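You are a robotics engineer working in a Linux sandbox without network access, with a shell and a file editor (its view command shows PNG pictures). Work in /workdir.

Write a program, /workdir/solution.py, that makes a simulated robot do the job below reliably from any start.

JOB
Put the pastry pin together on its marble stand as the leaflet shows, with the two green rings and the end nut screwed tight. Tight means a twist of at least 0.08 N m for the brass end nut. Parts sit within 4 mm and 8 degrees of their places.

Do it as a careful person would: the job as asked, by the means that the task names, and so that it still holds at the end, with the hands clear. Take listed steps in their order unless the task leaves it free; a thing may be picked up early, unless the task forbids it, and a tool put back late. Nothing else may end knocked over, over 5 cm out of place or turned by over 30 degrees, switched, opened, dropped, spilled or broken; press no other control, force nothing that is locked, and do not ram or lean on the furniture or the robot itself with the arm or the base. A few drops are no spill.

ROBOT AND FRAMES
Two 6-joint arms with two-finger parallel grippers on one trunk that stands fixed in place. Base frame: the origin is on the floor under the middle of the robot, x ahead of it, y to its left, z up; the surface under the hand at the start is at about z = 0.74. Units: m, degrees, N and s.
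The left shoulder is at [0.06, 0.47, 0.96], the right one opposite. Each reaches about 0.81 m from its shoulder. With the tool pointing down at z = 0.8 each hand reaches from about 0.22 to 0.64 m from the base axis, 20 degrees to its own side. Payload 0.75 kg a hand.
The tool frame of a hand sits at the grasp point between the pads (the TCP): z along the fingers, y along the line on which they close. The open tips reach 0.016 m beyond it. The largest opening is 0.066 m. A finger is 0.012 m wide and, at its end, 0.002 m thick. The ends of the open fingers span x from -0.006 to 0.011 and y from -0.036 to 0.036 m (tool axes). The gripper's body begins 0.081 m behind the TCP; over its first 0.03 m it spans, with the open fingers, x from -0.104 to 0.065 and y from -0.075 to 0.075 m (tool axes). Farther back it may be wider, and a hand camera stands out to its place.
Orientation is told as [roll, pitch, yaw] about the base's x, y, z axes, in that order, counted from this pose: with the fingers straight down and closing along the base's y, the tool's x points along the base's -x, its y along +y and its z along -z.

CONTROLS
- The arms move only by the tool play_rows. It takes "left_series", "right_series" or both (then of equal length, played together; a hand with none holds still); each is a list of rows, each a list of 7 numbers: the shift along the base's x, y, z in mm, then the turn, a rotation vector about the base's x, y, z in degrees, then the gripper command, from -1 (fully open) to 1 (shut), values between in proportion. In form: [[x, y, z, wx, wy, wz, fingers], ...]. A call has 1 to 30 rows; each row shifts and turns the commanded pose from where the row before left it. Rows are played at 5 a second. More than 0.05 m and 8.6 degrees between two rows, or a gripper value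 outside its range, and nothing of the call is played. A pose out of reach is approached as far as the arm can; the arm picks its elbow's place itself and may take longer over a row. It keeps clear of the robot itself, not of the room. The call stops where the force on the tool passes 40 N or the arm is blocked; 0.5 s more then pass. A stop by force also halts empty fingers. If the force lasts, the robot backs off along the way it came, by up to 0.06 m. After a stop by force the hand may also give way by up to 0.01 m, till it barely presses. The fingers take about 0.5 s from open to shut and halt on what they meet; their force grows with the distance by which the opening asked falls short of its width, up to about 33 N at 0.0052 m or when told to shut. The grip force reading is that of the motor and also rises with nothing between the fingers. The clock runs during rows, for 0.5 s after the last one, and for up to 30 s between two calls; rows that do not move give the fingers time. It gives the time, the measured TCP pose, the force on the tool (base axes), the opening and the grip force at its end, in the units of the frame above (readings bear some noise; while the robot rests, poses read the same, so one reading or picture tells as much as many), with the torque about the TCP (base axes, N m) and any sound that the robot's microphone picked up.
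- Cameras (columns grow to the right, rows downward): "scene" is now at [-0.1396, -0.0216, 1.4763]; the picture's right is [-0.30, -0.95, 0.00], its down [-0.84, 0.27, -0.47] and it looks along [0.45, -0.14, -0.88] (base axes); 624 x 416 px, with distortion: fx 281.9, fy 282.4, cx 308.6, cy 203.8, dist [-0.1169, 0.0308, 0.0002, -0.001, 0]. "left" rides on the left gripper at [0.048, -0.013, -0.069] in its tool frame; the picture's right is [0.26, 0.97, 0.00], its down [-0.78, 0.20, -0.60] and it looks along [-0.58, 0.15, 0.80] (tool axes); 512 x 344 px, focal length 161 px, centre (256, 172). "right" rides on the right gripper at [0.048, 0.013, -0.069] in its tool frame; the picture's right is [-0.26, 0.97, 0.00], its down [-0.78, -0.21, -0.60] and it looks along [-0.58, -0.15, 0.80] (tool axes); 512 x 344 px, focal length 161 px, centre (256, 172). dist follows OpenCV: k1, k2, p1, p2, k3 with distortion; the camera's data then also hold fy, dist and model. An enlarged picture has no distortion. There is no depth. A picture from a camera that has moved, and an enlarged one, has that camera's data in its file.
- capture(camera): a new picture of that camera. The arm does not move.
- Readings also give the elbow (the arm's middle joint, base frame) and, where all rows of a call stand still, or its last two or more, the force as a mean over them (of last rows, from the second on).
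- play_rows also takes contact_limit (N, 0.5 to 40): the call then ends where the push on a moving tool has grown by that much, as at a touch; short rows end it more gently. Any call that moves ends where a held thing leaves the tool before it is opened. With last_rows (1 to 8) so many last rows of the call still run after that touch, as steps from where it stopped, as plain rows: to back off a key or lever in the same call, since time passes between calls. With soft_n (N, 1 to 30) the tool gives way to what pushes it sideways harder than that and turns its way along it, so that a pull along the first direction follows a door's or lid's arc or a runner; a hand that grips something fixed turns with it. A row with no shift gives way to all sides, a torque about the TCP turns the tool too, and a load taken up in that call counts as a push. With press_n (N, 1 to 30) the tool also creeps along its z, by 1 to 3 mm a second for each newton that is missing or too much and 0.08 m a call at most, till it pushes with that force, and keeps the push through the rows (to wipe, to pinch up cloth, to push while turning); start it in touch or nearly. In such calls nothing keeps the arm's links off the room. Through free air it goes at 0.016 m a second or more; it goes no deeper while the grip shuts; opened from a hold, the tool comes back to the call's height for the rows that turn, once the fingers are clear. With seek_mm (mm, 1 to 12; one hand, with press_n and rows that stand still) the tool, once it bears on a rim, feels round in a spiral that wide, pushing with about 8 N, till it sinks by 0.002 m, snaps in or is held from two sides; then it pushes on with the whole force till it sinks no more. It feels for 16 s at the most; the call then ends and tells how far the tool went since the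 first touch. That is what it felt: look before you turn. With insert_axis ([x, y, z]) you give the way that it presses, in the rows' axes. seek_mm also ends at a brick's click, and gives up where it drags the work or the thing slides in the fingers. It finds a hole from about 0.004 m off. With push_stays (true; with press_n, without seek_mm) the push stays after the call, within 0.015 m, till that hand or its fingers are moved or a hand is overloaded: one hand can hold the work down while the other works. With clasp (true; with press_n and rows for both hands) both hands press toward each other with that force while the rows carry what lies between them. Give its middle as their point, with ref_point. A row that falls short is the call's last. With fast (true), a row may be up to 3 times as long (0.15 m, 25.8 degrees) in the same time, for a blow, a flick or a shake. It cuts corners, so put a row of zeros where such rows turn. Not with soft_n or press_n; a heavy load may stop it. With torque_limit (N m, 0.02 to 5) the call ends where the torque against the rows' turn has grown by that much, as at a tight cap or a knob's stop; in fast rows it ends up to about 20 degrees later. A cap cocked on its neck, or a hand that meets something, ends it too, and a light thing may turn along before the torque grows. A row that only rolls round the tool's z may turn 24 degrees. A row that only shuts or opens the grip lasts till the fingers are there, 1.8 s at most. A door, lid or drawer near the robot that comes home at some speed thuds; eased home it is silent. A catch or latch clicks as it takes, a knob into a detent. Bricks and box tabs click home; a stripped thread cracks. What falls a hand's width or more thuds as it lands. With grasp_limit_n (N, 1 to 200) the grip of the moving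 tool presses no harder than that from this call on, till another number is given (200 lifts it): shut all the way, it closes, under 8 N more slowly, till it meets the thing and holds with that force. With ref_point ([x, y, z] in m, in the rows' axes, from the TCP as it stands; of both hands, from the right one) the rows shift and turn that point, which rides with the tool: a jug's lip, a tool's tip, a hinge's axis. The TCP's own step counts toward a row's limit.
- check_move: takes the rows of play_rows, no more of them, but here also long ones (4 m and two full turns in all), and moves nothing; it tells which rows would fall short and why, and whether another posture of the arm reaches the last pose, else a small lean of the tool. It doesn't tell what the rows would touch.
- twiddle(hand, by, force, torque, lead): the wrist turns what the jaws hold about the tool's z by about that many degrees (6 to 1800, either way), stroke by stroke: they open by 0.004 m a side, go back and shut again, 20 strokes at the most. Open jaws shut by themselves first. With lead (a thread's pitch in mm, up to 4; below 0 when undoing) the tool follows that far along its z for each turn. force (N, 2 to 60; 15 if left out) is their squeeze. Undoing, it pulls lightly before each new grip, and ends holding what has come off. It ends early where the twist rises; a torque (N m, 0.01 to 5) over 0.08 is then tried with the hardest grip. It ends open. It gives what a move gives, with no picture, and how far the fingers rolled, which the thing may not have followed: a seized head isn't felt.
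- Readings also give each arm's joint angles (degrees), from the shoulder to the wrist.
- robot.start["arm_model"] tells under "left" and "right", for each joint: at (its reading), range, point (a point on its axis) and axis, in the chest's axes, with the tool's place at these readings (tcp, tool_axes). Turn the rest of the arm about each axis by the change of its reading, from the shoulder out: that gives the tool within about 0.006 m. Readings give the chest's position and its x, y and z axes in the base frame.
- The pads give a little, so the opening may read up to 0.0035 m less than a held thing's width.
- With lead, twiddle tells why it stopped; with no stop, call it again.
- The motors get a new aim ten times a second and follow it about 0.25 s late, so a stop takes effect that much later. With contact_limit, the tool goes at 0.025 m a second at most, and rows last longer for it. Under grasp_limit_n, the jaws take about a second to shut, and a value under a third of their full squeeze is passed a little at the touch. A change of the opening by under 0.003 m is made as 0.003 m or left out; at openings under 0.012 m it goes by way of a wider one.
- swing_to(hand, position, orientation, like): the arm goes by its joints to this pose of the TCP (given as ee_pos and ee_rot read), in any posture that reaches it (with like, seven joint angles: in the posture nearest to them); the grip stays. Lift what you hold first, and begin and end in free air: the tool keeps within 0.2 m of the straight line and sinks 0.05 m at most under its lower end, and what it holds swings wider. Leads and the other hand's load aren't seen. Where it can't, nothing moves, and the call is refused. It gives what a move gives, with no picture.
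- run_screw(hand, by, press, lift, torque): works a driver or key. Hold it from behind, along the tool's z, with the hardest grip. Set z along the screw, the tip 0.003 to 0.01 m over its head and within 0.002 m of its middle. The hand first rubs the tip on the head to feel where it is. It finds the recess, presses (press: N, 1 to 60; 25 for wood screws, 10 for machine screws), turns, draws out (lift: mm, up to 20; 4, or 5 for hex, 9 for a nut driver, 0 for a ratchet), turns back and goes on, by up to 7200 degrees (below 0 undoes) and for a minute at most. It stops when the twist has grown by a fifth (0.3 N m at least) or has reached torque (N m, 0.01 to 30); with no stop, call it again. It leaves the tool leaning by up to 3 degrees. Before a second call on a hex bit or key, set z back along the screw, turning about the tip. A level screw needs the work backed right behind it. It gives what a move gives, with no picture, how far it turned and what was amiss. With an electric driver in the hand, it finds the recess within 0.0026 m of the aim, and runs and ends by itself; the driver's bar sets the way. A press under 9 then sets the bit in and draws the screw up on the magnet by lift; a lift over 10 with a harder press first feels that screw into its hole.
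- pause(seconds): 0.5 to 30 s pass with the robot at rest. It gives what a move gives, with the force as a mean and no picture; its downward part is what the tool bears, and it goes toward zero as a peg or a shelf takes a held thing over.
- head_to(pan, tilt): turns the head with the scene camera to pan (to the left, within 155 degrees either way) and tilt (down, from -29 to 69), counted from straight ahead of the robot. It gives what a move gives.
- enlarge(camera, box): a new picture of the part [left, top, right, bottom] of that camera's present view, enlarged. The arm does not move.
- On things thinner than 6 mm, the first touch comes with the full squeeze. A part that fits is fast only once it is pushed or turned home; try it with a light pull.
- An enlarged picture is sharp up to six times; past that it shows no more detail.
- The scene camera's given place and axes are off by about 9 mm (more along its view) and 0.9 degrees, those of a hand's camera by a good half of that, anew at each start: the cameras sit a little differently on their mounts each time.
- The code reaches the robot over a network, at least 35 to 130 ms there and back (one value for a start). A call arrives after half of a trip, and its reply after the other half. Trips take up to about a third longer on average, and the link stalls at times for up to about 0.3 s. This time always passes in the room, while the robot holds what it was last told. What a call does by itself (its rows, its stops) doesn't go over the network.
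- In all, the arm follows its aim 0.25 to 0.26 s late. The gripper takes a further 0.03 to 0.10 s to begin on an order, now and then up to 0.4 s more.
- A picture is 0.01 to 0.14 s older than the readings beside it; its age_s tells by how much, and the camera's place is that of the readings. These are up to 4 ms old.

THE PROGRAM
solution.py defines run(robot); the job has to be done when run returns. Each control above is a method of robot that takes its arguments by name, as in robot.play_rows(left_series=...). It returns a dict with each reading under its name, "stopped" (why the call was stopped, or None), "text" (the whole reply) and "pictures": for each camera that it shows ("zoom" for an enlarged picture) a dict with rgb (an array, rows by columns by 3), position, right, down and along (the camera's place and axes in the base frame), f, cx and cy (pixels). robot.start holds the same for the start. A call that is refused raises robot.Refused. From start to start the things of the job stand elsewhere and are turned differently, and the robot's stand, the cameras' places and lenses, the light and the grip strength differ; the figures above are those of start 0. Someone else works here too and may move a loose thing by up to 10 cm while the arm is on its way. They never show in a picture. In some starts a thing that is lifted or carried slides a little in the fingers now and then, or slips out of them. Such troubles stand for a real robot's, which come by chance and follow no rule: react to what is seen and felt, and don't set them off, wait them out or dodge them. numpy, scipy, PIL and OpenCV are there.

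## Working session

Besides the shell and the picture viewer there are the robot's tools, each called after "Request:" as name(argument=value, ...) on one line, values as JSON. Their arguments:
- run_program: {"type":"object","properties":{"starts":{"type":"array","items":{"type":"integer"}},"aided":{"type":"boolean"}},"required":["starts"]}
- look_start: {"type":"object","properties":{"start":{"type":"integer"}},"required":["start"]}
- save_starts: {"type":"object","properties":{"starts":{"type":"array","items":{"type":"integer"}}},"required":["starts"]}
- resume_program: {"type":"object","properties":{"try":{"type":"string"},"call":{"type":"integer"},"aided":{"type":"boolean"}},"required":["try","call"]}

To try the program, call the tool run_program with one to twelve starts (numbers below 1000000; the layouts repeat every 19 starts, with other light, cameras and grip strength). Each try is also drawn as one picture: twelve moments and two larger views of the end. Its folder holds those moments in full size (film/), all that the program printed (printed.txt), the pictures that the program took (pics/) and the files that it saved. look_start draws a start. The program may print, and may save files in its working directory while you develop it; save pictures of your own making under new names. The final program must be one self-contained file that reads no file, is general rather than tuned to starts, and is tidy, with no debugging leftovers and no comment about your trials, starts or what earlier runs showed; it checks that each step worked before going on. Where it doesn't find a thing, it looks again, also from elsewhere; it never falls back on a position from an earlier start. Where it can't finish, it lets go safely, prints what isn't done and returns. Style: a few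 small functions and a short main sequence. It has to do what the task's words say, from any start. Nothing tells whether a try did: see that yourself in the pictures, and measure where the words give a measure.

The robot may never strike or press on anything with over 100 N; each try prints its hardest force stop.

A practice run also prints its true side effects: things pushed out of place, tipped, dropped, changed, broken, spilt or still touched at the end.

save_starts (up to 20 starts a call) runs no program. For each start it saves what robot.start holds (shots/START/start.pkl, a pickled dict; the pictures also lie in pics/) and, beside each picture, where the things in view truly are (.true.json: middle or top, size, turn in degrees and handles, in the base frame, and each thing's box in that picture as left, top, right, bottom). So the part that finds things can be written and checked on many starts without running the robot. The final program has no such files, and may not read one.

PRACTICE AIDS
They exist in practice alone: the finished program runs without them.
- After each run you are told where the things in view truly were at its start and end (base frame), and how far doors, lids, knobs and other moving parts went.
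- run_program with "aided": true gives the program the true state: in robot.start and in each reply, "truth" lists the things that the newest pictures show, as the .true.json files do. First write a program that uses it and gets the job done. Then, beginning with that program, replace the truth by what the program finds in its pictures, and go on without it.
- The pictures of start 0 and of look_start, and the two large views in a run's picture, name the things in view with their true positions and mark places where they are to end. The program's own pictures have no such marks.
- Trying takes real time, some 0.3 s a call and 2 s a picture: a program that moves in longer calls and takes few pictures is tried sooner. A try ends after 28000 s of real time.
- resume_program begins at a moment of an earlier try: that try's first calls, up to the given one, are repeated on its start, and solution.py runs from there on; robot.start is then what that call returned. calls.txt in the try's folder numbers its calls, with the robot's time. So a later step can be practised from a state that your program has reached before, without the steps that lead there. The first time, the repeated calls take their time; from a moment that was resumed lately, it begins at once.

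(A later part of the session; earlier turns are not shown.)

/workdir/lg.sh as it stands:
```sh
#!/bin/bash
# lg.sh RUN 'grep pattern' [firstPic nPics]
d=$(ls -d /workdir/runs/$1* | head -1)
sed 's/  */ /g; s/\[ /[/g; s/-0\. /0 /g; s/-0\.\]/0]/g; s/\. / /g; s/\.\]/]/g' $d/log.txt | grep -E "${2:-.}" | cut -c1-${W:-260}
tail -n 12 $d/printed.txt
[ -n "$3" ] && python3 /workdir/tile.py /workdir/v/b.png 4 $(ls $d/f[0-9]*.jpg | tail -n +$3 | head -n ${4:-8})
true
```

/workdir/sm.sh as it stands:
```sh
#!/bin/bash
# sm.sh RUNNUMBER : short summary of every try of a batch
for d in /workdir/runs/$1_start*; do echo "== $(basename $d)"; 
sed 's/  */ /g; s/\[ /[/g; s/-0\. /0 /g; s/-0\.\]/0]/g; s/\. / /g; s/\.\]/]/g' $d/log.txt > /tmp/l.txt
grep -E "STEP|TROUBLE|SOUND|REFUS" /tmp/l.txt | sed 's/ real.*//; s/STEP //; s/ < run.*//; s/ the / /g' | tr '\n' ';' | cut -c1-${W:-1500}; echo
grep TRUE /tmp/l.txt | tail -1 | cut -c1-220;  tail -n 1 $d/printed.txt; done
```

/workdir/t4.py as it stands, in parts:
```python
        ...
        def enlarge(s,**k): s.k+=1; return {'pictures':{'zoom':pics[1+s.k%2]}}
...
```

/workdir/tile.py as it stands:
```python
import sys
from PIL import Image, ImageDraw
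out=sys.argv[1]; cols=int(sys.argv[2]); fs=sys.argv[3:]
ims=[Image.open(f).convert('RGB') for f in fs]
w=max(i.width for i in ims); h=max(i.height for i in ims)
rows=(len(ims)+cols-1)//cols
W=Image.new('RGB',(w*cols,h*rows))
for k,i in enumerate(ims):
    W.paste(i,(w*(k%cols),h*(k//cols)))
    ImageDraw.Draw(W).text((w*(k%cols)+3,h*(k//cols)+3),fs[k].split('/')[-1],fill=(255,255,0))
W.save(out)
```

```bash
cd /workdir; ./sm.sh 036; ./lg.sh 036_start20 'TROUBLE|SEATED|STOP|SOUND|REFUS|TRUE|DRAG|STEP|HEAD' | sed 's/| loose.*//; s/TRUE [^|]*|/T/' | head -30 | tail -22 | cut -c1-170; sed 's/  */ /g' runs/036_start20/log.txt | awk -F'[][]' '($2>=200 && $2<=285)' | grep -v "stand\[" | grep -E "axle|ring|settle" | cut -c1-120 | head -70
```

```text
== 036_start20
[44] lay barrel on stand;[75] fit left ring;[140] fit right ring;[184] fit axle;[250] TROUBLE axle does not go home @ push_home < fit_axle;[267] centre barrel;[291] fit right ring;

[291] TRUE [0.528, -0.07, 0.762] 90.0 | barrel [0 0 0] t90 | green [0 -13 -94] t90 | green [-1 -46 103] t0 | axle [0 -1 -4] t90 | loose [148 -15 227] t0 | brass [87 -41 238] t0
ValueError: min() iterable argument is empty
== 036_start22
[46] move loose handle aside;[72] lay barrel on stand;[101] fit left ring;[162] fit right ring;[206] fit axle;[280] centre barrel;[303] centre barrel;[329] fit loose handle;[375] screw nut tight;[585] centre barrel;[607] None;

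[607] TRUE [0.518, -0.02, 0.762] 98.0 | barrel [0 0 -1] t90 | green [0 -1 -85] t90 | green [0 -1 84] t90 | axle [0 -1 4] t90 | loose [1 -2 125] t90 | brass [2 -1 169] t90
The pin is together; the nut took a twist of 0.21 N m.
== 036_start24
[44] move end nut aside;[65] lay barrel on stand;[90] fit left ring;[152] fit right ring;[193] centre barrel;[215] fit axle;[230] TROUBLE left hand does not see axle @ see_axle < line_up < insert_axle < fit_axle;[242] fit axle;[248] TROUBLE left hand does not see axle @ see_axle < line_up < insert_axle < fit_axle;[261] fit axle;[267] TROUBLE left hand does not see axle @ see_axle < line_up < insert_axle < fit_axle;[279] fit axle;[285] TROUBLE left hand does not see axle @ see_axle < line_up < insert_axle < fit_axle;[297] fit axle;[303] TROUBLE left hand does not see axle @ see_axle < line_up < insert_axle < fit_axle;[315] fit axle;[321] TROUBLE left hand does not see axle @ see_axle < line_up < insert_axle < fit_axle;[333] fit axle;[339] TROUBLE left hand does not see axle @ see_axle < line_up < insert_axle < fit_axle;[351] fit axle;[357] TROUBLE left hand does not see axle @ see_axle < line_up < insert_axle < fit_axle;[369] fit axle;[375] TROUBLE left hand does not see axle @ see_axle < line_up < insert_axle < fit_axle;

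[369] TRUE [0.468, 0.091, 0.762] 85.0 | barrel [0 0 0] t90 | green [0 -1 -84] t90 | green [-7 -22 93] t81 | axle [37 227 -565] t89 | loose [170 -15 158] t0 | brass [96 -41 235] t0
Not done: fit the axle, and the steps after it.
== 036_start26
[42] move loose handle aside;[68] move end nut aside;[94] lay barrel on stand;[122] fit left ring;[170] TROUBLE green ring has not gone onto its seat @ check_seated < check_seated < fit_ring;[181] SOUND ['heard: thud'];[181] TROUBLE left arm was stopped: stopped in row 21 (left hand): held thing left tool; commanded pose is now measured one @ play < follow < travel < go_home < withdraw < hands_home;[192] fit left ring;[231] fit right ring;[273] fit axle;[288] TROUBLE left hand does not see axle @ see_axle < line_up < insert_axle < fit_axle;[300] fit axle;[306] TROUBLE left hand does not see axle @ see_axle < line_up < insert_axle < fit_axle;[318] fit axle;[379] fit loose handle;[423] screw nut tight;[615] TROUBLE right arm was stopped: stopped in row 23 (left hand): held thing left tool; commanded pose is now measured one @ play < follow < swing < turn < cturn < fit_nut;[633] screw nut tight;[755] None;

[755] TRUE [0.449, -0.035, 0.762] 89.0 | barrel [0 0 -2] t90 | green [-1 -1 -86] t90 | green [0 -1 83] t90 | axle [0 -1 3] t90 | loose [1 -2 124] t90 | brass [1 -1 168] t90
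The pin is together; the nut took a twist of 0.16 N m.
[140] T barrel [0 0 1] t90 | green [65 -46 -136] t0 | green [0 -1 86] t90 | axle [168 -24 -6] t90 
[140] STEP fit the right ring real 305s
[168] SEATED green ring [-0.3 -0.1 -0.2] 3.5
[183] HEAD | barrel [-0.4 -0.7 1.1] | green ring [-0.5 -1.1 -83.4] | green ring [-0.9 -0.7 85.8]
[184] T barrel [0 0 1] t90 | green [0 -1 -83] t90 | green [0 -1 86] t90 | axle [168 -24 -6] t90 
[184] STEP fit the axle real 399s
[225] SEATED axle [1.7 -2.2 231.4] 250
[228] SEATED axle [0.2 -1.8 57.3] 70
[244] DRAG right [0.6 57.4 0.4] [2.1 57.8 -0.6]
[249] DRAG right [0 2.7 0 ] [1.1 2.5 -0.9]
[250] TROUBLE the axle does not go home @ push_home < fit_axle < run < run < <module> < _run_code
[266] HEAD | barrel [0 -0.7 11.4] | axle [-0.2 -1.7 -87.5] | green ring [2.3 -4.2 -81.5] | green ring [-0.8 0.4 95.8]
[267] T barrel [0 0 11] t90 | green [0 -13 -83] t90 | green [-1 -46 103] t0 | axle [-1 -1 7] t90 
[267] STEP centre the barrel real 578s
[280] DRAG right [-0.2 -11.4 0 ] [-0.1 -11 -0.1]
[290] HEAD | barrel [0.2 -0.5 0.6] | axle [0.2 -1.1 -98.4] | green ring [3.9 -4.3 -92.4] | green ring [-1.4 0.3 84.6]
[291] T barrel [0 0 0] t90 | green [0 -13 -94] t90 | green [-1 -46 103] t0 | axle [0 -1 -4] t90 
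[291] STEP fit the right ring real 613s
  File "solution.py", line 1514, in run
    _run(robot)
[202] settle right [ 0.6 -1.1 -1.1]0.3 [ 1.1 -1.5 -0.5]0.4 [-0.3 -1.2 -0.3]0.2
[203] f046 scene 0.91 n ring[-0.2 0.1 -0.4 -0. -0.1 -0. ]
[203] f046 scene 0.91 n ring[-0.3 0.3 -0.1 0. -0. -0. ]
[203] f046 scene 0.86 axle[ 0.5 -0.1 0.5 0. -0.3 -0.2]
[205] f048 left 0.76 axle[ 0. 0.3 -0.5 -0. 0.2 0.1]
[207] settle right [ 1.8 -0.2 1. ]0.5 [-0.4 -0. -0.4]0.1
[208] f049 scene 0.87 n ring[ 0. -0.1 -0.2 -0. 0. -0. ]
[208] f049 scene 0.88 n ring[-0.4 0.3 -0.2 0. -0.1 -0. ]
[208] f049 scene 0.85 axle[ 0.3 -0.4 0.3 0. -0.8 -0.5]
[210] f051 left 0.82 axle[-0. -0.1 0.2 -0. 1.1 0.7]
[213] settle right [-0.4 0. 1.5]0.1 [0.3 0.1 1.6]0.1 [ 0.2 -0. 0.8]0.3
[217] settle left [-1.2 -0.7 0.3]0.3
[219] settle left [ 0.9 -1. 1.1]0.3 [ 0.4 -0.5 0.9]0.1
[221] f053 scene 0.87 n ring[-0. -0.1 -0.2 -0. -0. -0. ]
[221] f053 scene 0.89 n ring[-0.6 0.5 -0.3 -0. -0. -0. ]
[221] f053 scene 0.88 axle[-0.2 -0.3 0.5 0. -0.6 -0.4]
[223] settle right [-0.1 -1.3 0.2]0.3 [-0.1 -0.3 -0. ]0.1
[225] f054 scene 0.6 n ring[ 1. -0.5 -8.2 -0.1 0.3 0. ]
[225] f054 scene 0.66 n ring[ 0. 0. 9.6 -0.2 -0.2 -0. ]
[225] f054 scene 0.9 axle[ 0.4 0.1 0.7 -0. -0.3 -0. ]
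[225] SEATED axle [ 1.7 -2.2 231.4] 250
[228] f055 scene 0.49 n ring[ 0.5 -0.4 -0.3 0.2 0.3 0. ]
[228] f055 scene 0.66 n ring[ 0. -0. -9.4 -0.1 0.2 -0. ]
[228] f055 scene 0.67 axle[ 0.9 -0. -0.5 -0. -0.8 0.1]
[228] SEATED axle [ 0.2 -1.8 57.3] 70
[232] COURSE right axle cost 1.5 spin 270 pen 0
[235] settle right [-0.8 -0.8 -1.1]0.2
[238] settle right [-0.1 -0.9 -1.3]0.3 [0.5 0. 0.6]0.2
[245] f058 scene 0.73 axle[ 0.4 -0.2 -2.7 -0.2 -0.2 -0. ]
[245] f058 scene 0.65 n ring[ 0.1 -0. 0.1 0.3 0.1 0. ]
[245] f058 scene 0.69 n ring[-0.3 0.3 -0.9 0. -0.3 0. ]
[250] f059 scene 0.74 axle[ 0.4 -0.3 -2.7 -0.2 -0.2 -0. ]
[250] f059 scene 0.66 n ring[ 0.9 -0.8 -0. 0.1 0.1 0. ]
[250] f059 scene 0.55 n ring[ 0.1 -0.1 -0.1 0. -0.2 0. ]
[250] TROUBLE the axle does not go home @ push_home < fit_axle < run < run < <module> < _run_code
[266] f061 scene 0.77 axle[-0.1 0. -6.2 0.1 0.1 0. ]
[266] f061 scene 0.64 n ring[ 0.4 -0.4 0.4 0.1 0.3 0. ]
[266] f061 scene 0.59 n ring[-0.2 0.2 1. 0.1 0.2 0. ]
[266] HEAD | barrel [-0. -0.7 11.4] | axle [ -0.2 -1.7 -87.5] | green ring [ 2.3 -4.2 -81.5] | green ring [-0.8 0.4 95.8
[267] TRUE [0.528, -0.07, 0.762] 90.0 | barrel [ 0. 0. 11.] t90 | green [ 0. -13. -83.] t90 | green [ -1. -46. 103.] t0 
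[272] settle right [-2. 1.9 0.7]0.4
[277] settle right [-2.1 1.3 1. ]0.1 [-1.7 2.1 0.9]0.4 [-1.7 2. 0.7]0.3 [0.3 0.8 0.7]0.4
```

```bash
cd /workdir; sed 's/  */ /g' runs/036_start20/log.txt | grep -E "f05[345] " | cut -c1-120; grep -E "^(223|224) " -A1 runs/036_start20/raw.txt | grep -o "right_ee_pos[^|]*\|left_ee_pos[^|]*\|^[0-9]* play.*\|right_ft_force[^|]*\|left_ft_force[^|]*"; python3 tile.py v/b.png 2 runs/036_start20/f05[2345].jpg
```

```text
[221] f053 scene 0.9 stand[-0.1 -0.1 0. -0. -0. 0. ]
[221] f053 scene 0.9 barrel[-0. -0.3 0.8 -0.1 0. 0. ]
[221] f053 scene 0.87 n ring[-0. -0.1 -0.2 -0. -0. -0. ]
[221] f053 scene 0.89 n ring[-0.6 0.5 -0.3 -0. -0. -0. ]
[221] f053 scene 0.88 axle[-0.2 -0.3 0.5 0. -0.6 -0.4]
[225] f054 scene 0.9 stand[ 0.2 -0.4 0. 0. 0. -0.4]
[225] f054 scene 0.88 barrel[ 0.2 0.3 -9.4 0.1 0.1 -0. ]
[225] f054 scene 0.6 n ring[ 1. -0.5 -8.2 -0.1 0.3 0. ]
[225] f054 scene 0.66 n ring[ 0. 0. 9.6 -0.2 -0.2 -0. ]
[225] f054 scene 0.9 axle[ 0.4 0.1 0.7 -0. -0.3 -0. ]
[228] f055 scene 0.91 stand[ 0.4 -0. 0. 0. -0. 0. ]
[228] f055 scene 0.8 barrel[ 0.2 0.1 6.7 0. -0.1 0. ]
[228] f055 scene 0.49 n ring[ 0.5 -0.4 -0.3 0.2 0.3 0. ]
[228] f055 scene 0.66 n ring[ 0. -0. -9.4 -0.1 0.2 -0. ]
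[228] f055 scene 0.67 axle[ 0.9 -0. -0.5 -0. -0.8 0.1]
223 play_rows {'right_series': (3, [[0.5, -4.5, -0.0, -0.05, 0.09, -0.53, 1.0], [0.0, -0.0, -0.0, 0.0, 0.0, -0.0, 1.0]])} 
left_ee_pos: [0.5359, 0.0371, 0.8084] 
left_ft_force: [3.8, -2.3, -0.3] 
right_ee_pos: [0.5274, -0.3943, 0.7952] 
right_ft_force: [-8.9, -1.8, 1.1] 
224 play_rows {'right_series': (10, [[-0.6, 4.3, -0.0, -0.06, -0.08, 0.51, 1.0], [-0.0, 3.3, -0.0, 0.03, 0.03, 0.0, 1.0]])} 
left_ee_pos: [0.5358, 0.0372, 0.8082] 
left_ft_force: [2.6, -1.7, 0.4] 
right_ee_pos: [0.5269, -0.3723, 0.7944] 
right_ft_force: [-9.5, -2.8, 1.1] 
```

View /workdir/v/b.png

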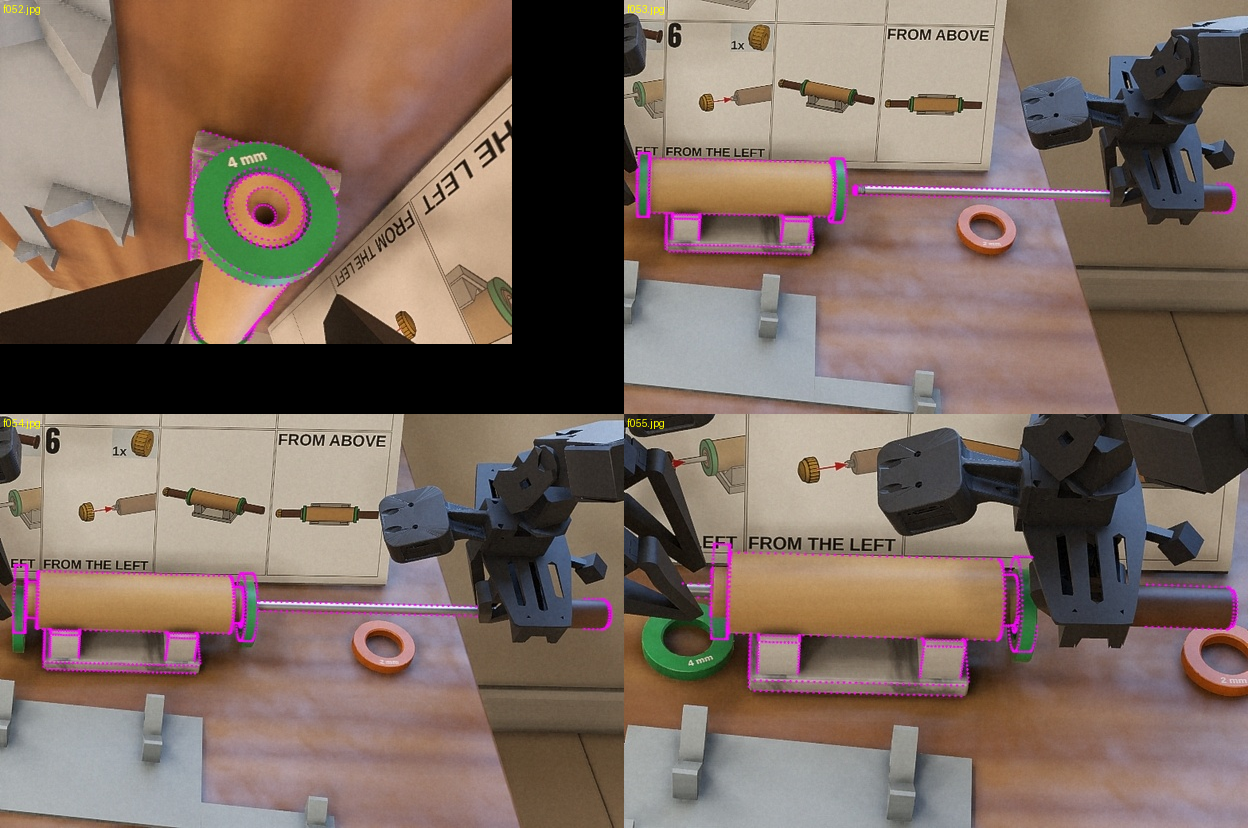

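```bash
cd /workdir; ./lg.sh 036_start22 'SEATED|TRUE|DRAG|ADV|twist' | sed 's/| brass.*//; s/TRUE [^|]*|/T/' | awk -F'[][]' '$2>=200' | cut -c1-150 | sed 's/\[[0-9]*\] twist [0-9]*/tw/' | tr '\n' ';' | sed 's/;\[/\n[/g'; echo; sed 's/  */ /g' runs/036_start22/log.txt | awk -F'[][]' '($2>=215 && $2<=280)' | grep -v "stand\[" | grep -E "axle\[|barrel\[" | cut -c1-100; echo; ./lg.sh 036_start24 'TRUE|f0.* left.*axle' | sed 's/| loose.*//; s/TRUE [^|]*|/T/' | tail -n +5 | head -22 | cut -c1-150
```

```text
[206] T barrel [0 0 0] t90 | green [0 -1 -85] t90 | green [0 -1 85] t90 | axle [178 -24 -63] t90 | loose [118 -15 309] t0 
[245] SEATED axle [1.2 -1.1 239.7] 250
[248] SEATED axle [1.6 -1.9 49.6] 70
[264] DRAG right [-7.2 50.1 0.3] [-6 48.6 -0.5]
[280] T barrel [0 0 -1] t90 | green [0 -1 -86] t90 | green [0 -1 84] t90 | axle [0 -1 4] t90 | loose [118 -15 309] t0 
[292] DRAG right [-1.6 11.5 0 ] [-0.6 11.6 -0.1]
[303] T barrel [0 0 10] t90 | green [0 -1 -75] t90 | green [0 -1 95] t90 | axle [0 -1 15] t90 | loose [118 -15 309] t0 
[318] DRAG right [1.3 -9.5 0 ] [1.2 -11 -0.1]
[329] T barrel [0 0 -1] t90 | green [0 -1 -85] t90 | green [0 -1 84] t90 | axle [0 -1 4] t90 | loose [118 -15 309] t0 
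[355] SEATED loose handle [-1 -0.9 -18.7] -11
[356] ADVANCE loose handle [0.3 -0.6 60.7] 15 moved [6.4 -45 -0.7]
[358] DRAG left [2.2 -15.2 -0.1] [2.2 -14.7 -0.5]
[375] T barrel [0 0 -1] t90 | green [0 -1 -85] t90 | green [0 -1 84] t90 | axle [0 -1 4] t90 | loose [1 -2 124] t90 
[408] ADVANCE end nut [0.4 1.8 1.6] -3.5 moved [1 -3 0];tw 0.07;tw 0.01;tw 0.04;tw 0.02;tw 0.06;tw 0.05;tw 0.06;tw -0.03
[442] ADVANCE end nut [-0.2 2.7 -2.5] 7 moved [-1.8 6.8 0.2]
[446] DRAG left [1.5 -13.8 -0.6] [2.5 -14.1 -0.5];tw 0.03;tw 0.02;tw 0.01;tw 0.03;tw 0.01;tw 0.09;tw 0.06
[476] DRAG left [-1.6 1.1 -0.9] [-1.8 0.9 -0.6];tw 0.04;tw 0.04;tw 0.0;tw 0.01;tw 0.03;tw -0.01;tw 0.03;tw 0.0;tw -0.01;tw 0.02;tw -0.02;tw 0.05;tw -0.0;tw 0.07;tw 0.05;tw 0.04;tw 0.04;tw 0.04;tw 0.06;tw 0.0;tw 0.1;tw 0.23;tw 0.21
[569] SEATED end nut [-0.3 0.3 1.5] 2.5
[585] T barrel [0 0 -2] t90 | green [-1 -1 -87] t90 | green [0 -1 83] t90 | axle [1 -1 3] t90 | loose [1 -2 123] t90 
[596] DRAG right [-0.3 2.3 0 ] [-0.1 1.7 -0.1]
[607] T barrel [0 0 -1] t90 | green [0 -1 -85] t90 | green [0 -1 84] t90 | axle [0 -1 4] t90 | loose [1 -2 125] t90 ;
[218] f046 scene 0.91 barrel[ 0.1 0.1 1.1 -0. -0. -0. ]
[218] f046 scene 0.78 axle[-1.8 -1. -2.6 0. -0.6 -0.3]
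[220] f048 left 0.47 axle[-0. -0.3 0.8 0. 1.9 0.8]
[222] f049 scene 0.83 barrel[ 0.1 0.1 -2.3 0.3 -0.2 -0. ]
[222] f049 scene 0.82 axle[ 0.8 -0.4 0.7 -0. -1.6 -0.7]
[224] f051 left 0.52 axle[ 0. 0.3 -0.8 0. 2.1 0.8]
[227] f052 scene 0.85 barrel[-0. 0.1 -1.9 0.2 -0.3 -0. ]
[227] f052 scene 0.81 axle[ 0.3 -0.5 1.1 -0. -2. -0.8]
[229] f054 left 0.56 axle[ 0. 0.5 -1.2 0. 2.3 0.9]
[240] f056 scene 0.81 barrel[-0. 0.3 -2.5 0.1 -0.2 -0. ]
[240] f056 scene 0.83 axle[ 0.3 -0.5 1.1 -0. -2.2 -0.7]
[245] f057 scene 0.81 barrel[ 0. 0.1 -0.2 0.2 -0.1 0. ]
[245] f057 scene 0.89 axle[-0. -0. 0.1 0. 0.2 -0.2]
[248] f058 scene 0.9 barrel[ 0.2 0.1 1.5 0.1 -0.2 -0. ]
[248] f058 scene 0.7 axle[ 0.5 0.2 1. -0. -0.4 0. ]
[265] f061 scene 0.81 barrel[ 0.3 0.5 0.1 0.2 0.3 -0. ]
[265] f061 scene 0.67 axle[ 0.1 -0.1 0.3 -0.3 -0.1 -0. ]
[279] f063 scene 0.84 barrel[ 0.3 0.2 -10. 0.3 -0.2 0. ]
[279] f063 scene 0.66 axle[ 0. -0.6 10.3 0.1 0.3 -0. ]

[193] T barrel [0 0 -14] t90 | green [-1 -1 -98] t90 | green [-7 -23 89] t90 | axle [156 -24 -49] t90 
[215] T barrel [0 0 0] t90 | green [0 -1 -84] t90 | green [-7 -22 93] t81 | axle [157 -24 -49] t90 
[230] f052 left 0.36 axle[0.3 1.6 -9.8 0 1.8 0.3]
[242] T barrel [0 0 0] t90 | green [0 -1 -84] t90 | green [-7 -22 93] t81 | axle [36 227 -567] t89 
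[248] f057 left 0.32 axle[0.5 0.8 -4.6 0 1.1 0.2]
[261] T barrel [0 0 0] t90 | green [0 -1 -84] t90 | green [-7 -22 93] t81 | axle [36 227 -566] t89 
[267] f062 left 0.27 axle[0 1 -2.7 0 1.4 0.5]
[279] T barrel [0 0 0] t90 | green [0 -1 -84] t90 | green [-7 -22 93] t81 | axle [37 228 -565] t89 
[285] f067 left 0.25 axle[0 0.5 -1.4 0 1.3 0.5]
[297] T barrel [0 0 0] t90 | green [0 -1 -84] t90 | green [-7 -22 93] t81 | axle [38 226 -566] t89 
[303] f072 left 0.25 axle[0 0.7 -1.9 0 2 0.8]
[315] T barrel [0 0 0] t90 | green [0 -1 -84] t90 | green [-7 -22 93] t81 | axle [36 227 -567] t89 
[321] f077 left 0.3 axle[0 0.5 -1.4 0 1.1 0.4]
[333] T barrel [0 0 0] t90 | green [0 -1 -84] t90 | green [-7 -22 93] t81 | axle [37 228 -565] t88 
[339] f082 left 0.25 axle[0 -0.9 2.4 0 1.5 0.6]
[351] T barrel [0 0 0] t90 | green [0 -1 -84] t90 | green [-7 -22 93] t81 | axle [37 227 -565] t89 
[357] f087 left 0.32 axle[0.3 0.6 -3.5 0 1.6 0.3]
[369] T barrel [0 0 0] t90 | green [0 -1 -84] t90 | green [-7 -22 93] t81 | axle [37 227 -565] t89 
[375] f092 left 0.27 axle[0 -0.3 0.9 0 0.9 0.3]
While trying to fit the axle: the left hand does not see the axle.
While trying to fit the axle: the left hand does not see the axle.
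While trying to fit the axle: the left hand does not see the axle.
```

```bash
cd /workdir; sed 's/  */ /g' runs/036_start24/log.txt | awk -F'[][]' '($2>=152 && $2<=193)' | grep -v "f0.. scene.* stand" | cut -c1-150;  python3 tile.py v/b.png 3 runs/036_start22/f05[0134].jpg runs/036_start24/f05[12].jpg
```

```text
[152] TRUE [0.468, 0.091, 0.762] 85.0 | barrel [-0. 0. -1.] t90 | green [ -30. -46. -143.] t0 | green [ 1. 0. 84.] t90 | axle [157. -24. -49.] t90 | l
[152] STEP fit the right ring real 329s
[153] COURSE right green ring cost 7.0 spin 10 pen 0
[156] f035 right 0.85 right[ 0. 0.1 0.3 0. -0. 0. ] n ring[ 0.3 0.7 -0. -0. -0. 0. ]
[157] settle right [-0.2 1.1 -0.1]0.4
[158] f036 right 0.87 right[0. 0. 0.1 0. 0. 0. ] n ring[ 0. -0.1 -0. -0. -0. 0. ]
[160] settle right [-1.5 -1.3 -1.9]0.4 [-0.1 -0.3 0.2]0.2
[161] fingers right 0 -> 54.9 23.3
[163] COURSE left pin cost 1.3 spin 280 pen 0
[165] f037 left 0.87 left[-0.2 -0.1 0. -0. -0. -0. ] stand[ 0.3 0.2 0. 0. 0. -0.1] barrel[-0.1 -0.1 0.7 0.1 -0. -0. ] n ring[ 0.6 0.1 -0.9 0. -0. 0. ]
[166] settle left [-0.1 0. 1.4]0.4
[167] settle left [-0.2 -0.1 0.6]0.2
[169] f038 scene 0.43 barrel[ 0.2 -0.1 -5.3 -0.1 0. 0. ]
[169] f038 scene 0.3 n ring[ 1.1 -1.2 -7.7 -0.2 0.1 -0. ]
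[169] f038 scene 0.64 n ring[ 0. 0.2 -0.1 0. 0. 0. ]
[169] COURSE right pin cost 5.9 spin 280 pen 0
[171] f039 right 0.9 n ring[-0.4 -0.3 0.1 0. 0.2 0. ]
[171] f039 right 0.58 right[ 0.6 6.1 1.3 1. -0.1 0.7] stand[ 0.4 -4.2 0. -0. -0. 0.4] barrel[ 0.1 0.5 -2.6 0.2 -0. 0. ] n ring[ 0.1 0.1 0. 0. -0. 0. ]
[172] settle right [-0.4 0.1 -0.1]0.4
[173] f040 right 0.84 n ring[ 0.2 0.1 -0.7 -0.1 0.4 -0. ]
[173] f040 right 0.6 right[ 0.1 0.6 -0.3 0. -0. 0.1] stand[-0.1 -0.9 0. 0. 0. -0.1] barrel[ 0. 0.2 -1. 0.1 -0. -0. ] n ring[ 0. 0. -0. -0. 0. -0.]
[175] settle right [ 0.4 -0.2 1.5]0.3 [ 0.4 -0.3 0.5]0.5
[177] f041 scene 0.67 barrel[ 0.1 -0.5 -9.3 -0.2 -0.1 -0. ]
[177] f041 scene 0.41 n ring[ 0.4 -0.4 -2.2 -0.1 -0. -0. ]
[177] f041 scene 0.67 n ring[ 3.1 0. -5.4 0.1 -0.3 0. ]
[177] SEATED green ring [2.1 1. 1.4] 3.5
[191] f042 scene 0.87 axle[ 0. 0. -0. -0. -0. -0.]
[191] f042 scene 0.8 handle[-0. -0. -0. -0. 0. -0.]
[191] f042 scene 0.82 nd nut[ 0. -0. 0. 0. 0. 0.]
[192] f043 scene 0.68 barrel[-0.1 -0.2 0. 0.2 -0.1 -0. ]
[192] f043 scene 0.78 n ring[ 1.3 -1.1 0.4 -0.5 0.3 0. ]
[192] f043 scene 0.49 n ring[ 0.9 -0.8 -1.9 -0. -0. -0. ]
[192] HEAD | barrel [ 0.1 0.1 -13.3] | green ring [ -0.2 0.7 -98.7] | green ring [ 0.6 -2.2 68.9]
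[193] TRUE [0.467, 0.091, 0.762] 85.0 | barrel [ -0. 0. -14.] t90 | green [ -1. -1. -98.] t90 | green [ -7. -23. 89.] t90 | axle [156. -24. -49.] t90 
[193] STEP centre the barrel real 420s
```

View /workdir/v/b.png

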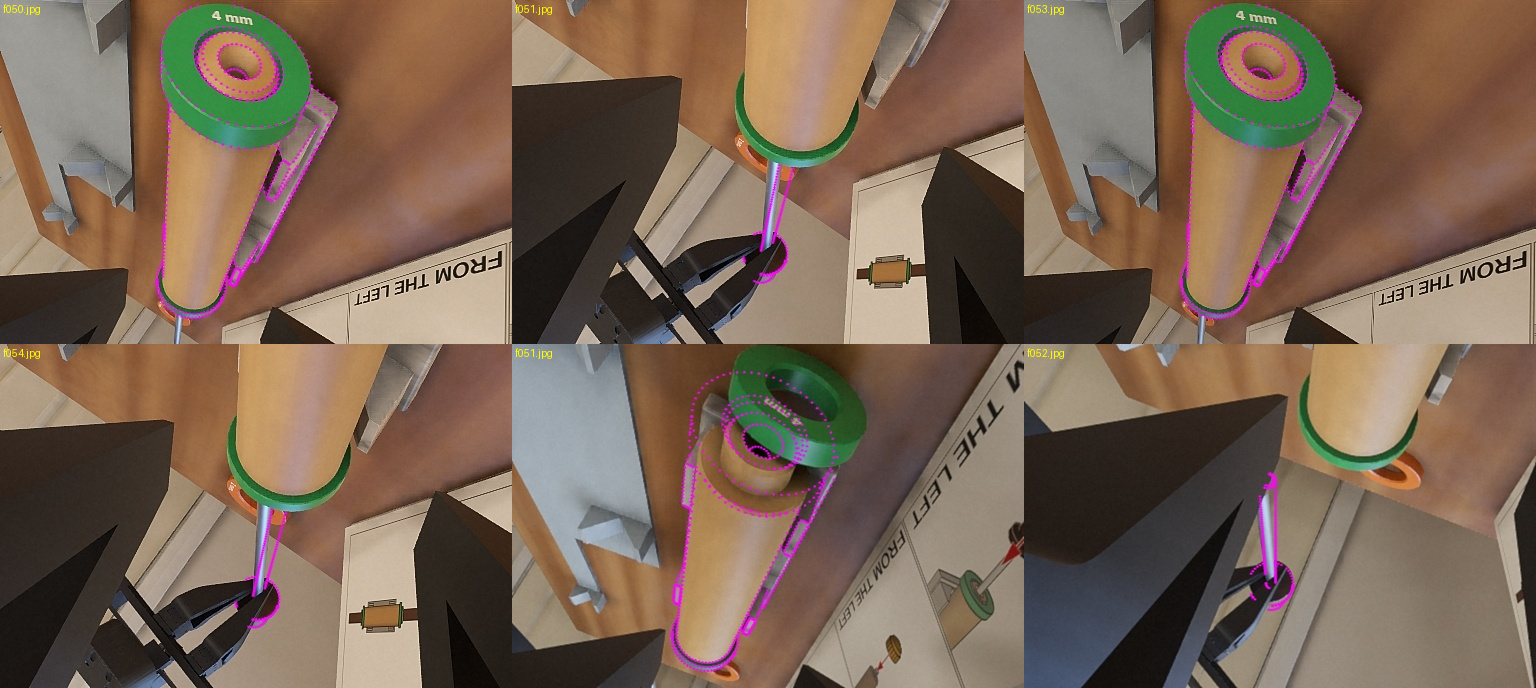

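```bash
cd /workdir; sed -n '164,170p' runs/036_start24/calls.txt | cut -c1-700; grep -E "^(166|167|168) " -A1 runs/036_start24/raw.txt | grep -o "left_ee_pos[^|]*\|^[0-9]* play.*\|left_ft_force[^|]*\|heard.*";  python3 tile.py v/b.png 2 runs/036_start24/f03[78].jpg
```

```text
164 324.1 s play_rows
165 324.1 s enlarge
166 326.4 s play_rows
167 328.4 s play_rows
168 329.2 s play_rows
169 329.2 s enlarge
170 336.4 s play_rows
166 play_rows {'left_series': (7, [[-4.4, 1.6, -4.4, 0.3, 0.84, -0.05, -0.1212121212121211], [-1.8, -2.1, -9.4, -0.13, -0.13, -0.01, -0.1212121212121211]])} 
left_ee_pos: [0.4766, 0.2042, 0.8003] 
left_ft_force: [2.7, -0.3, 3.0] 
167 play_rows {'left_series': (7, [[6.5, -2.0, 8.2, -0.28, -0.9, 0.46, -0.1212121212121211], [-0.3, -3.0, 0.4, -0.03, -0.09, -0.02, -0.1212121212121211]])} 
left_ee_pos: [0.4758, 0.1924, 0.8011] 
left_ft_force: [-7.4, 3.8, 3.2] 
168 play_rows {'left_series': (1, [[0.1, 3.0, 2.6, -0.1, -0.27, -0.07, -0.1212121212121211]])} 
left_ee_pos: [0.4772, 0.1942, 0.8007] 
left_ft_force: [4.3, -1.1, -0.7] 
```

View /workdir/v/b.png

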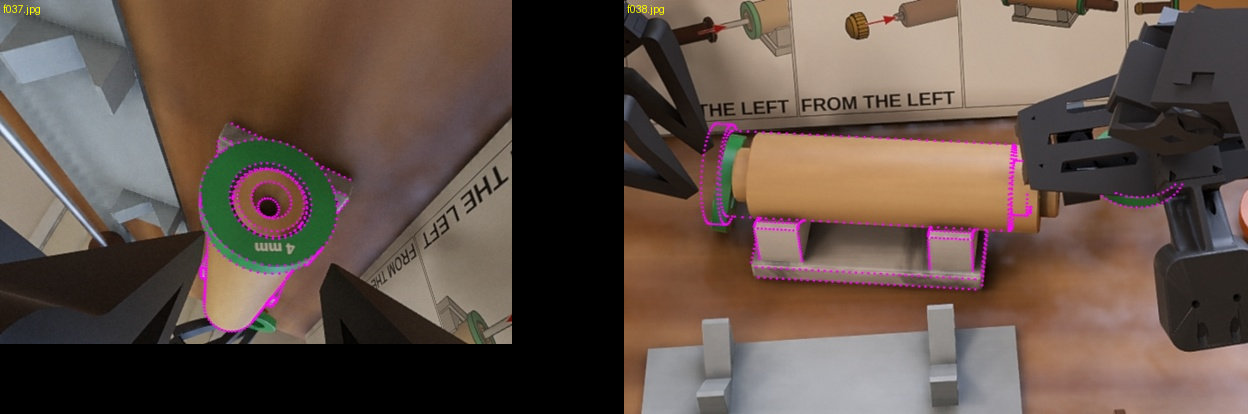

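```bash
cd /workdir; cat > solution.py <<'E'
import numpy as np
def run(robot):
    g=-0.1212121212121211
    def show(r,tag):
        t=robot.enlarge(camera='scene',box=[200,170,360,277])['truth']
        print(tag,r['left_ee_pos'],r['left_ft_force'],*[(x['name'][:9],x['centre'],x['tilt']) for x in t if x['name'] in('pin barrel','green gauge ring') and x['centre'][2]<0.8],r.get('sound',''))
    show(robot.play_rows(left_series=[[6.5,-2.0,8.2,-0.28,-0.9,0.46,g],[-0.3,-3,0.4,-0.03,-0.09,-0.02,g],[-0.3,-3,0.4,-0.03,-0.09,-0.02,g],[-0.3,-3,0.4,-0.03,-0.09,-0.02,g]]),'a')
    for k in range(14):
        show(robot.play_rows(left_series=[[-0.1,-1,0.13,-0.01,-0.03,-0.007,g]]),k)
E
```

```text
(no output)
```

Request:
resume_program(try="036_start24", call=166, aided=true)

```text
start 24: the program ran to its end; ended at 340 s after 30 calls; force stops 0; side effects: pin ring0 is still touched; pin ring1 is still touched; picture: runs/037_start24/film.png
truly, at the start (base frame, m): marble pin stand middle [0.468, 0.091, 0.762], turned -95.0 degrees; pin barrel middle [0.372, 0.109, 0.781], turned -176.0 degrees; green gauge ring middle [0.485, -0.054, 0.744], turned -105.0 degrees; green gauge ring middle [0.326, -0.17, 0.744], turned 179.0 degrees; handled axle middle [0.307, 0.056, 0.766], turned 89.0 degrees; loose pin handle middle [0.312, 0.263, 0.775], turned 17.0 degrees; brass end nut middle [0.487, 0.245, 0.749], turned -21.0 degrees; orange gauge ring middle [0.475, -0.145, 0.744], turned -90.0 degrees; notched rest middle [0.345, 0.058, 0.754], turned -87.0 degrees; orange gauge ring middle [0.475, 0.315, 0.744], turned -90.0 degrees; tamarind ball middle [0.39, 0.417, 0.755], turned -97.0 degrees; pastry pin leaflet middle [0.649, 0.046, 0.873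], turned -87.0 degrees; coconut tart middle [0.475, 0.417, 0.751], turned -90.0 degrees; coconut tart middle [0.39, 0.493, 0.751], turned -97.0 degrees; pink coconut square middle [0.56, 0.417, 0.754], turned -83.0 degrees; coconut drop middle [0.475, 0.493, 0.754], turned -90.0 degrees
truly, at the end (base frame, m): marble pin stand middle [0.465, 0.091, 0.762], turned -92.0 degrees; pin barrel middle [0.465, 0.073, 0.79], turned 178.0 degrees; green gauge ring middle [0.484, -0.058, 0.78], turned -105.0 degrees; green gauge ring middle [0.456, 0.167, 0.768], turned 160.0 degrees; handled axle middle [0.307, 0.056, 0.766], turned 97.0 degrees; loose pin handle middle [0.312, 0.263, 0.775], turned 17.0 degrees; brass end nut middle [0.393, 0.333, 0.749], turned -142.0 degrees; orange gauge ring middle [0.475, -0.145, 0.744], turned -90.0 degrees; orange gauge ring middle [0.475, 0.315, 0.744], turned -90.0 degrees; notched rest middle [0.345, 0.058, 0.754], turned -87.0 degrees; pastry pin leaflet middle [0.649, 0.046, 0.873], turned -87.0 degrees; coconut tart middle [0.475, 0.417, 0.751], turned -90.0 degrees; pink coconut square middle [0.56, 0.417, 0.754], turned -83.0 degrees; tamarind ball middle [0.39, 0.417, 0.755], turned -97.0 degrees; coconut drop middle [0.475, 0.493, 0.754], turned -90.0 degrees; pink coconut square middle [0.56, 0.493, 0.754], turned -83.0 degrees
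a [0.4756, 0.1962, 0.8006] [-4.1, 1.9, -0.3] ('pin barre', [0.468, 0.091, 0.79], 90) ('green gau', [0.483, -0.056, 0.779], 1) ('green gau', [0.474, 0.176, 0.79], 90) 
0 [0.4759, 0.1944, 0.8015] [-6.1, 3.1, 0.0] ('pin barre', [0.468, 0.091, 0.79], 90) ('green gau', [0.483, -0.056, 0.779], 1) ('green gau', [0.474, 0.176, 0.79], 90) 
1 [0.4757, 0.1932, 0.8015] [-5.8, 2.3, -0.2] ('pin barre', [0.468, 0.091, 0.79], 90) ('green gau', [0.483, -0.056, 0.779], 1) ('green gau', [0.474, 0.176, 0.79], 90) 
2 [0.4756, 0.1925, 0.8017] [-6.1, 3.3, 0.9] ('pin barre', [0.468, 0.091, 0.79], 90) ('green gau', [0.483, -0.056, 0.779], 1) ('green gau', [0.474, 0.176, 0.79], 90) 
3 [0.4757, 0.1924, 0.8018] [-4.9, 3.1, -0.7] ('pin barre', [0.468, 0.091, 0.79], 90) ('green gau', [0.483, -0.056, 0.779], 1) ('green gau', [0.474, 0.176, 0.79], 90) 
4 [0.476, 0.1923, 0.802] [-5.9, 3.8, -0.8] ('pin barre', [0.468, 0.091, 0.79], 90) ('green gau', [0.483, -0.056, 0.779], 1) ('green gau', [0.474, 0.176, 0.79], 90) 
5 [0.4764, 0.1922, 0.802] [-4.7, 2.3, 0.1] ('pin barre', [0.468, 0.091, 0.79], 90) ('green gau', [0.483, -0.056, 0.78], 1) ('green gau', [0.474, 0.176, 0.79], 90) 
6 [0.4767, 0.1918, 0.8024] [-6.7, 3.9, -0.6] ('pin barre', [0.468, 0.091, 0.79], 90) ('green gau', [0.483, -0.056, 0.78], 1) ('green gau', [0.474, 0.175, 0.79], 90) 
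7 [0.4774, 0.1914, 0.803] [-7.9, 4.4, 0.3] ('pin barre', [0.468, 0.09, 0.79], 90) ('green gau', [0.483, -0.056, 0.78], 1) ('green gau', [0.474, 0.175, 0.79], 90) 
8 [0.4758, 0.1881, 0.8035] [-6.8, 3.3, 1.3] ('pin barre', [0.465, 0.073, 0.79], 90) ('green gau', [0.484, -0.058, 0.78], 1) ('green gau', [0.455, 0.17, 0.768], 78) 
9 [0.4765, 0.1855, 0.8048] [-8.0, 2.5, 1.3] ('pin barre', [0.465, 0.073, 0.79], 90) ('green gau', [0.484, -0.058, 0.78], 1) ('green gau', [0.455, 0.17, 0.768], 77) 
10 [0.4764, 0.1851, 0.8049] [-6.0, 3.5, 1.6] ('pin barre', [0.465, 0.073, 0.79], 90) ('green gau', [0.484, -0.058, 0.78], 1) ('green gau', [0.455, 0.17, 0.768], 78) 
11 [0.4773, 0.1832, 0.8052] [-1.0, 1.7, 1.5] ('pin barre', [0.465, 0.073, 0.79], 90) ('green gau', [0.484, -0.058, 0.78], 1) ('green gau', [0.456, 0.169, 0.768], 81) 
12 [0.4784, 0.1821, 0.8055] [4.7, 0.1, 0.6] ('pin barre', [0.465, 0.073, 0.79], 90) ('green gau', [0.484, -0.058, 0.78], 1) ('green gau', [0.456, 0.168, 0.768], 82) 
13 [0.4779, 0.1811, 0.8053] [2.0, 0.1, 1.5] ('pin barre', [0.465, 0.073, 0.79], 90) ('green gau', [0.484, -0.058, 0.78], 1) ('green gau', [0.456, 0.167, 0.768], 83)
```

```bash
cd /workdir; cat > solution.py <<'E'
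import numpy as np
def run(robot):
    g=1-47/33
    def show(r,tag):
        t=robot.enlarge(camera='scene',box=[200,170,360,277])['truth']
        print(tag,r['left_ee_pos'],r['left_ft_force'],*[(x['name'][:3],x['centre'],x['tilt']) for x in t if x['name'] in('pin barrel','green gauge ring') and x['centre'][1]>0],r.get('sound',''))
    robot.play_rows(left_series=[[0]*6+[g]]*3)
    show(robot.play_rows(left_series=[[6.5,-2.0,8.2,-0.28,-0.9,0.46,g],[-0.3,-3,0.4,-0.03,-0.09,-0.02,g],[-0.3,-3,0.4,-0.03,-0.09,-0.02,g],[-0.3,-3,0.4,-0.03,-0.09,-0.02,g]]),'a')
    robot.enlarge(camera='left',box=[156,110,356,244])
    for k in range(13):
        show(robot.play_rows(left_series=[[-0.2,-2,0.1,-0.02,-0.06,-0.014,g]]),k)
E
```

```text
(no output)
```

Request:
resume_program(try="036_start24", call=166, aided=true)

```text
start 24: the program ran to its end; ended at 341 s after 30 calls; force stops 0; side effects: pin ring0 is still touched; pin ring1 is still touched; pin barrel is still touched; picture: runs/038_start24/film.png
truly, at the start (base frame, m): marble pin stand middle [0.468, 0.091, 0.762], turned -95.0 degrees; pin barrel middle [0.372, 0.109, 0.781], turned -176.0 degrees; green gauge ring middle [0.485, -0.054, 0.744], turned -105.0 degrees; green gauge ring middle [0.326, -0.17, 0.744], turned 179.0 degrees; handled axle middle [0.307, 0.056, 0.766], turned 89.0 degrees; loose pin handle middle [0.312, 0.263, 0.775], turned 17.0 degrees; brass end nut middle [0.487, 0.245, 0.749], turned -21.0 degrees; orange gauge ring middle [0.475, -0.145, 0.744], turned -90.0 degrees; notched rest middle [0.345, 0.058, 0.754], turned -87.0 degrees; orange gauge ring middle [0.475, 0.315, 0.744], turned -90.0 degrees; tamarind ball middle [0.39, 0.417, 0.755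], turned -97.0 degrees; pastry pin leaflet middle [0.649, 0.046, 0.873], turned -87.0 degrees; coconut tart middle [0.475, 0.417, 0.751], turned -90.0 degrees; coconut tart middle [0.39, 0.493, 0.751], turned -97.0 degrees; pink coconut square middle [0.56, 0.417, 0.754], turned -83.0 degrees; coconut drop middle [0.475, 0.493, 0.754], turned -90.0 degrees
truly, at the end (base frame, m): marble pin stand middle [0.468, 0.091, 0.762], turned -95.0 degrees; pin barrel middle [0.466, 0.072, 0.79], turned -5.0 degrees; green gauge ring middle [0.483, -0.056, 0.781], turned -105.0 degrees; green gauge ring middle [0.473, 0.156, 0.789], turned 175.0 degrees; handled axle middle [0.307, 0.056, 0.766], turned 97.0 degrees; loose pin handle middle [0.312, 0.263, 0.775], turned 17.0 degrees; brass end nut middle [0.393, 0.333, 0.749], turned -142.0 degrees; orange gauge ring middle [0.475, -0.145, 0.744], turned -90.0 degrees; orange gauge ring middle [0.475, 0.315, 0.744], turned -90.0 degrees; notched rest middle [0.345, 0.058, 0.754], turned -87.0 degrees; pastry pin leaflet middle [0.649, 0.046, 0.873], turned -87.0 degrees; coconut tart middle [0.475, 0.417, 0.751], turned -90.0 degrees; pink coconut square middle [0.56, 0.417, 0.754], turned -83.0 degrees; tamarind ball middle [0.39, 0.417, 0.755], turned -97.0 degrees; coconut drop middle [0.475, 0.493, 0.754], turned -90.0 degrees; pink coconut square middle [0.56, 0.493, 0.754], turned -83.0 degrees
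a [0.4751, 0.1956, 0.8003] [-3.5, 2.9, -0.5] ('pin', [0.468, 0.091, 0.79], 90) ('gre', [0.474, 0.176, 0.79], 90) 
0 [0.4748, 0.1935, 0.8004] [-4.9, 2.2, -0.4] ('pin', [0.468, 0.091, 0.79], 90) ('gre', [0.474, 0.176, 0.79], 90) 
1 [0.4754, 0.1925, 0.8012] [-5.4, 4.2, -1.4] ('pin', [0.468, 0.091, 0.79], 90) ('gre', [0.474, 0.176, 0.79], 90) 
2 [0.4763, 0.1922, 0.8016] [-5.2, 4.4, -0.2] ('pin', [0.468, 0.091, 0.79], 90) ('gre', [0.474, 0.176, 0.79], 90) 
3 [0.4766, 0.1911, 0.8023] [-7.1, 5.3, 0.6] ('pin', [0.468, 0.09, 0.79], 90) ('gre', [0.474, 0.174, 0.79], 90) 
4 [0.4763, 0.1883, 0.8025] [-6.0, 4.9, 0.5] ('pin', [0.467, 0.087, 0.79], 90) ('gre', [0.474, 0.172, 0.79], 90) 
5 [0.4762, 0.1873, 0.8026] [-6.6, 4.5, 0.4] ('pin', [0.467, 0.086, 0.79], 90) ('gre', [0.474, 0.17, 0.79], 90) 
6 [0.4774, 0.1856, 0.8039] [-8.1, 5.2, 0.7] ('pin', [0.467, 0.085, 0.79], 90) ('gre', [0.474, 0.169, 0.79], 90) 
7 [0.4782, 0.183, 0.8054] [-9.7, 5.3, 2.1] ('pin', [0.467, 0.082, 0.79], 90) ('gre', [0.473, 0.166, 0.79], 90) 
8 [0.4775, 0.18, 0.8053] [-5.3, 4.9, 1.3] ('pin', [0.467, 0.079, 0.79], 90) ('gre', [0.473, 0.163, 0.79], 90) 
9 [0.477, 0.1788, 0.8057] [-9.5, 5.5, 2.5] ('pin', [0.467, 0.078, 0.79], 90) ('gre', [0.473, 0.162, 0.789], 90) 
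10 [0.4766, 0.1756, 0.806] [-8.8, 5.8, 3.7] ('pin', [0.466, 0.075, 0.79], 90) ('gre', [0.473, 0.159, 0.789], 90) 
11 [0.4771, 0.1754, 0.8059] [-8.4, 5.6, 3.1] ('pin', [0.466, 0.075, 0.79], 90) ('gre', [0.473, 0.159, 0.789], 90) 
12 [0.4757, 0.1729, 0.806] [-9.1, 5.7, 3.8] ('pin', [0.466, 0.072, 0.79], 90) ('gre', [0.473, 0.156, 0.789], 90)
```

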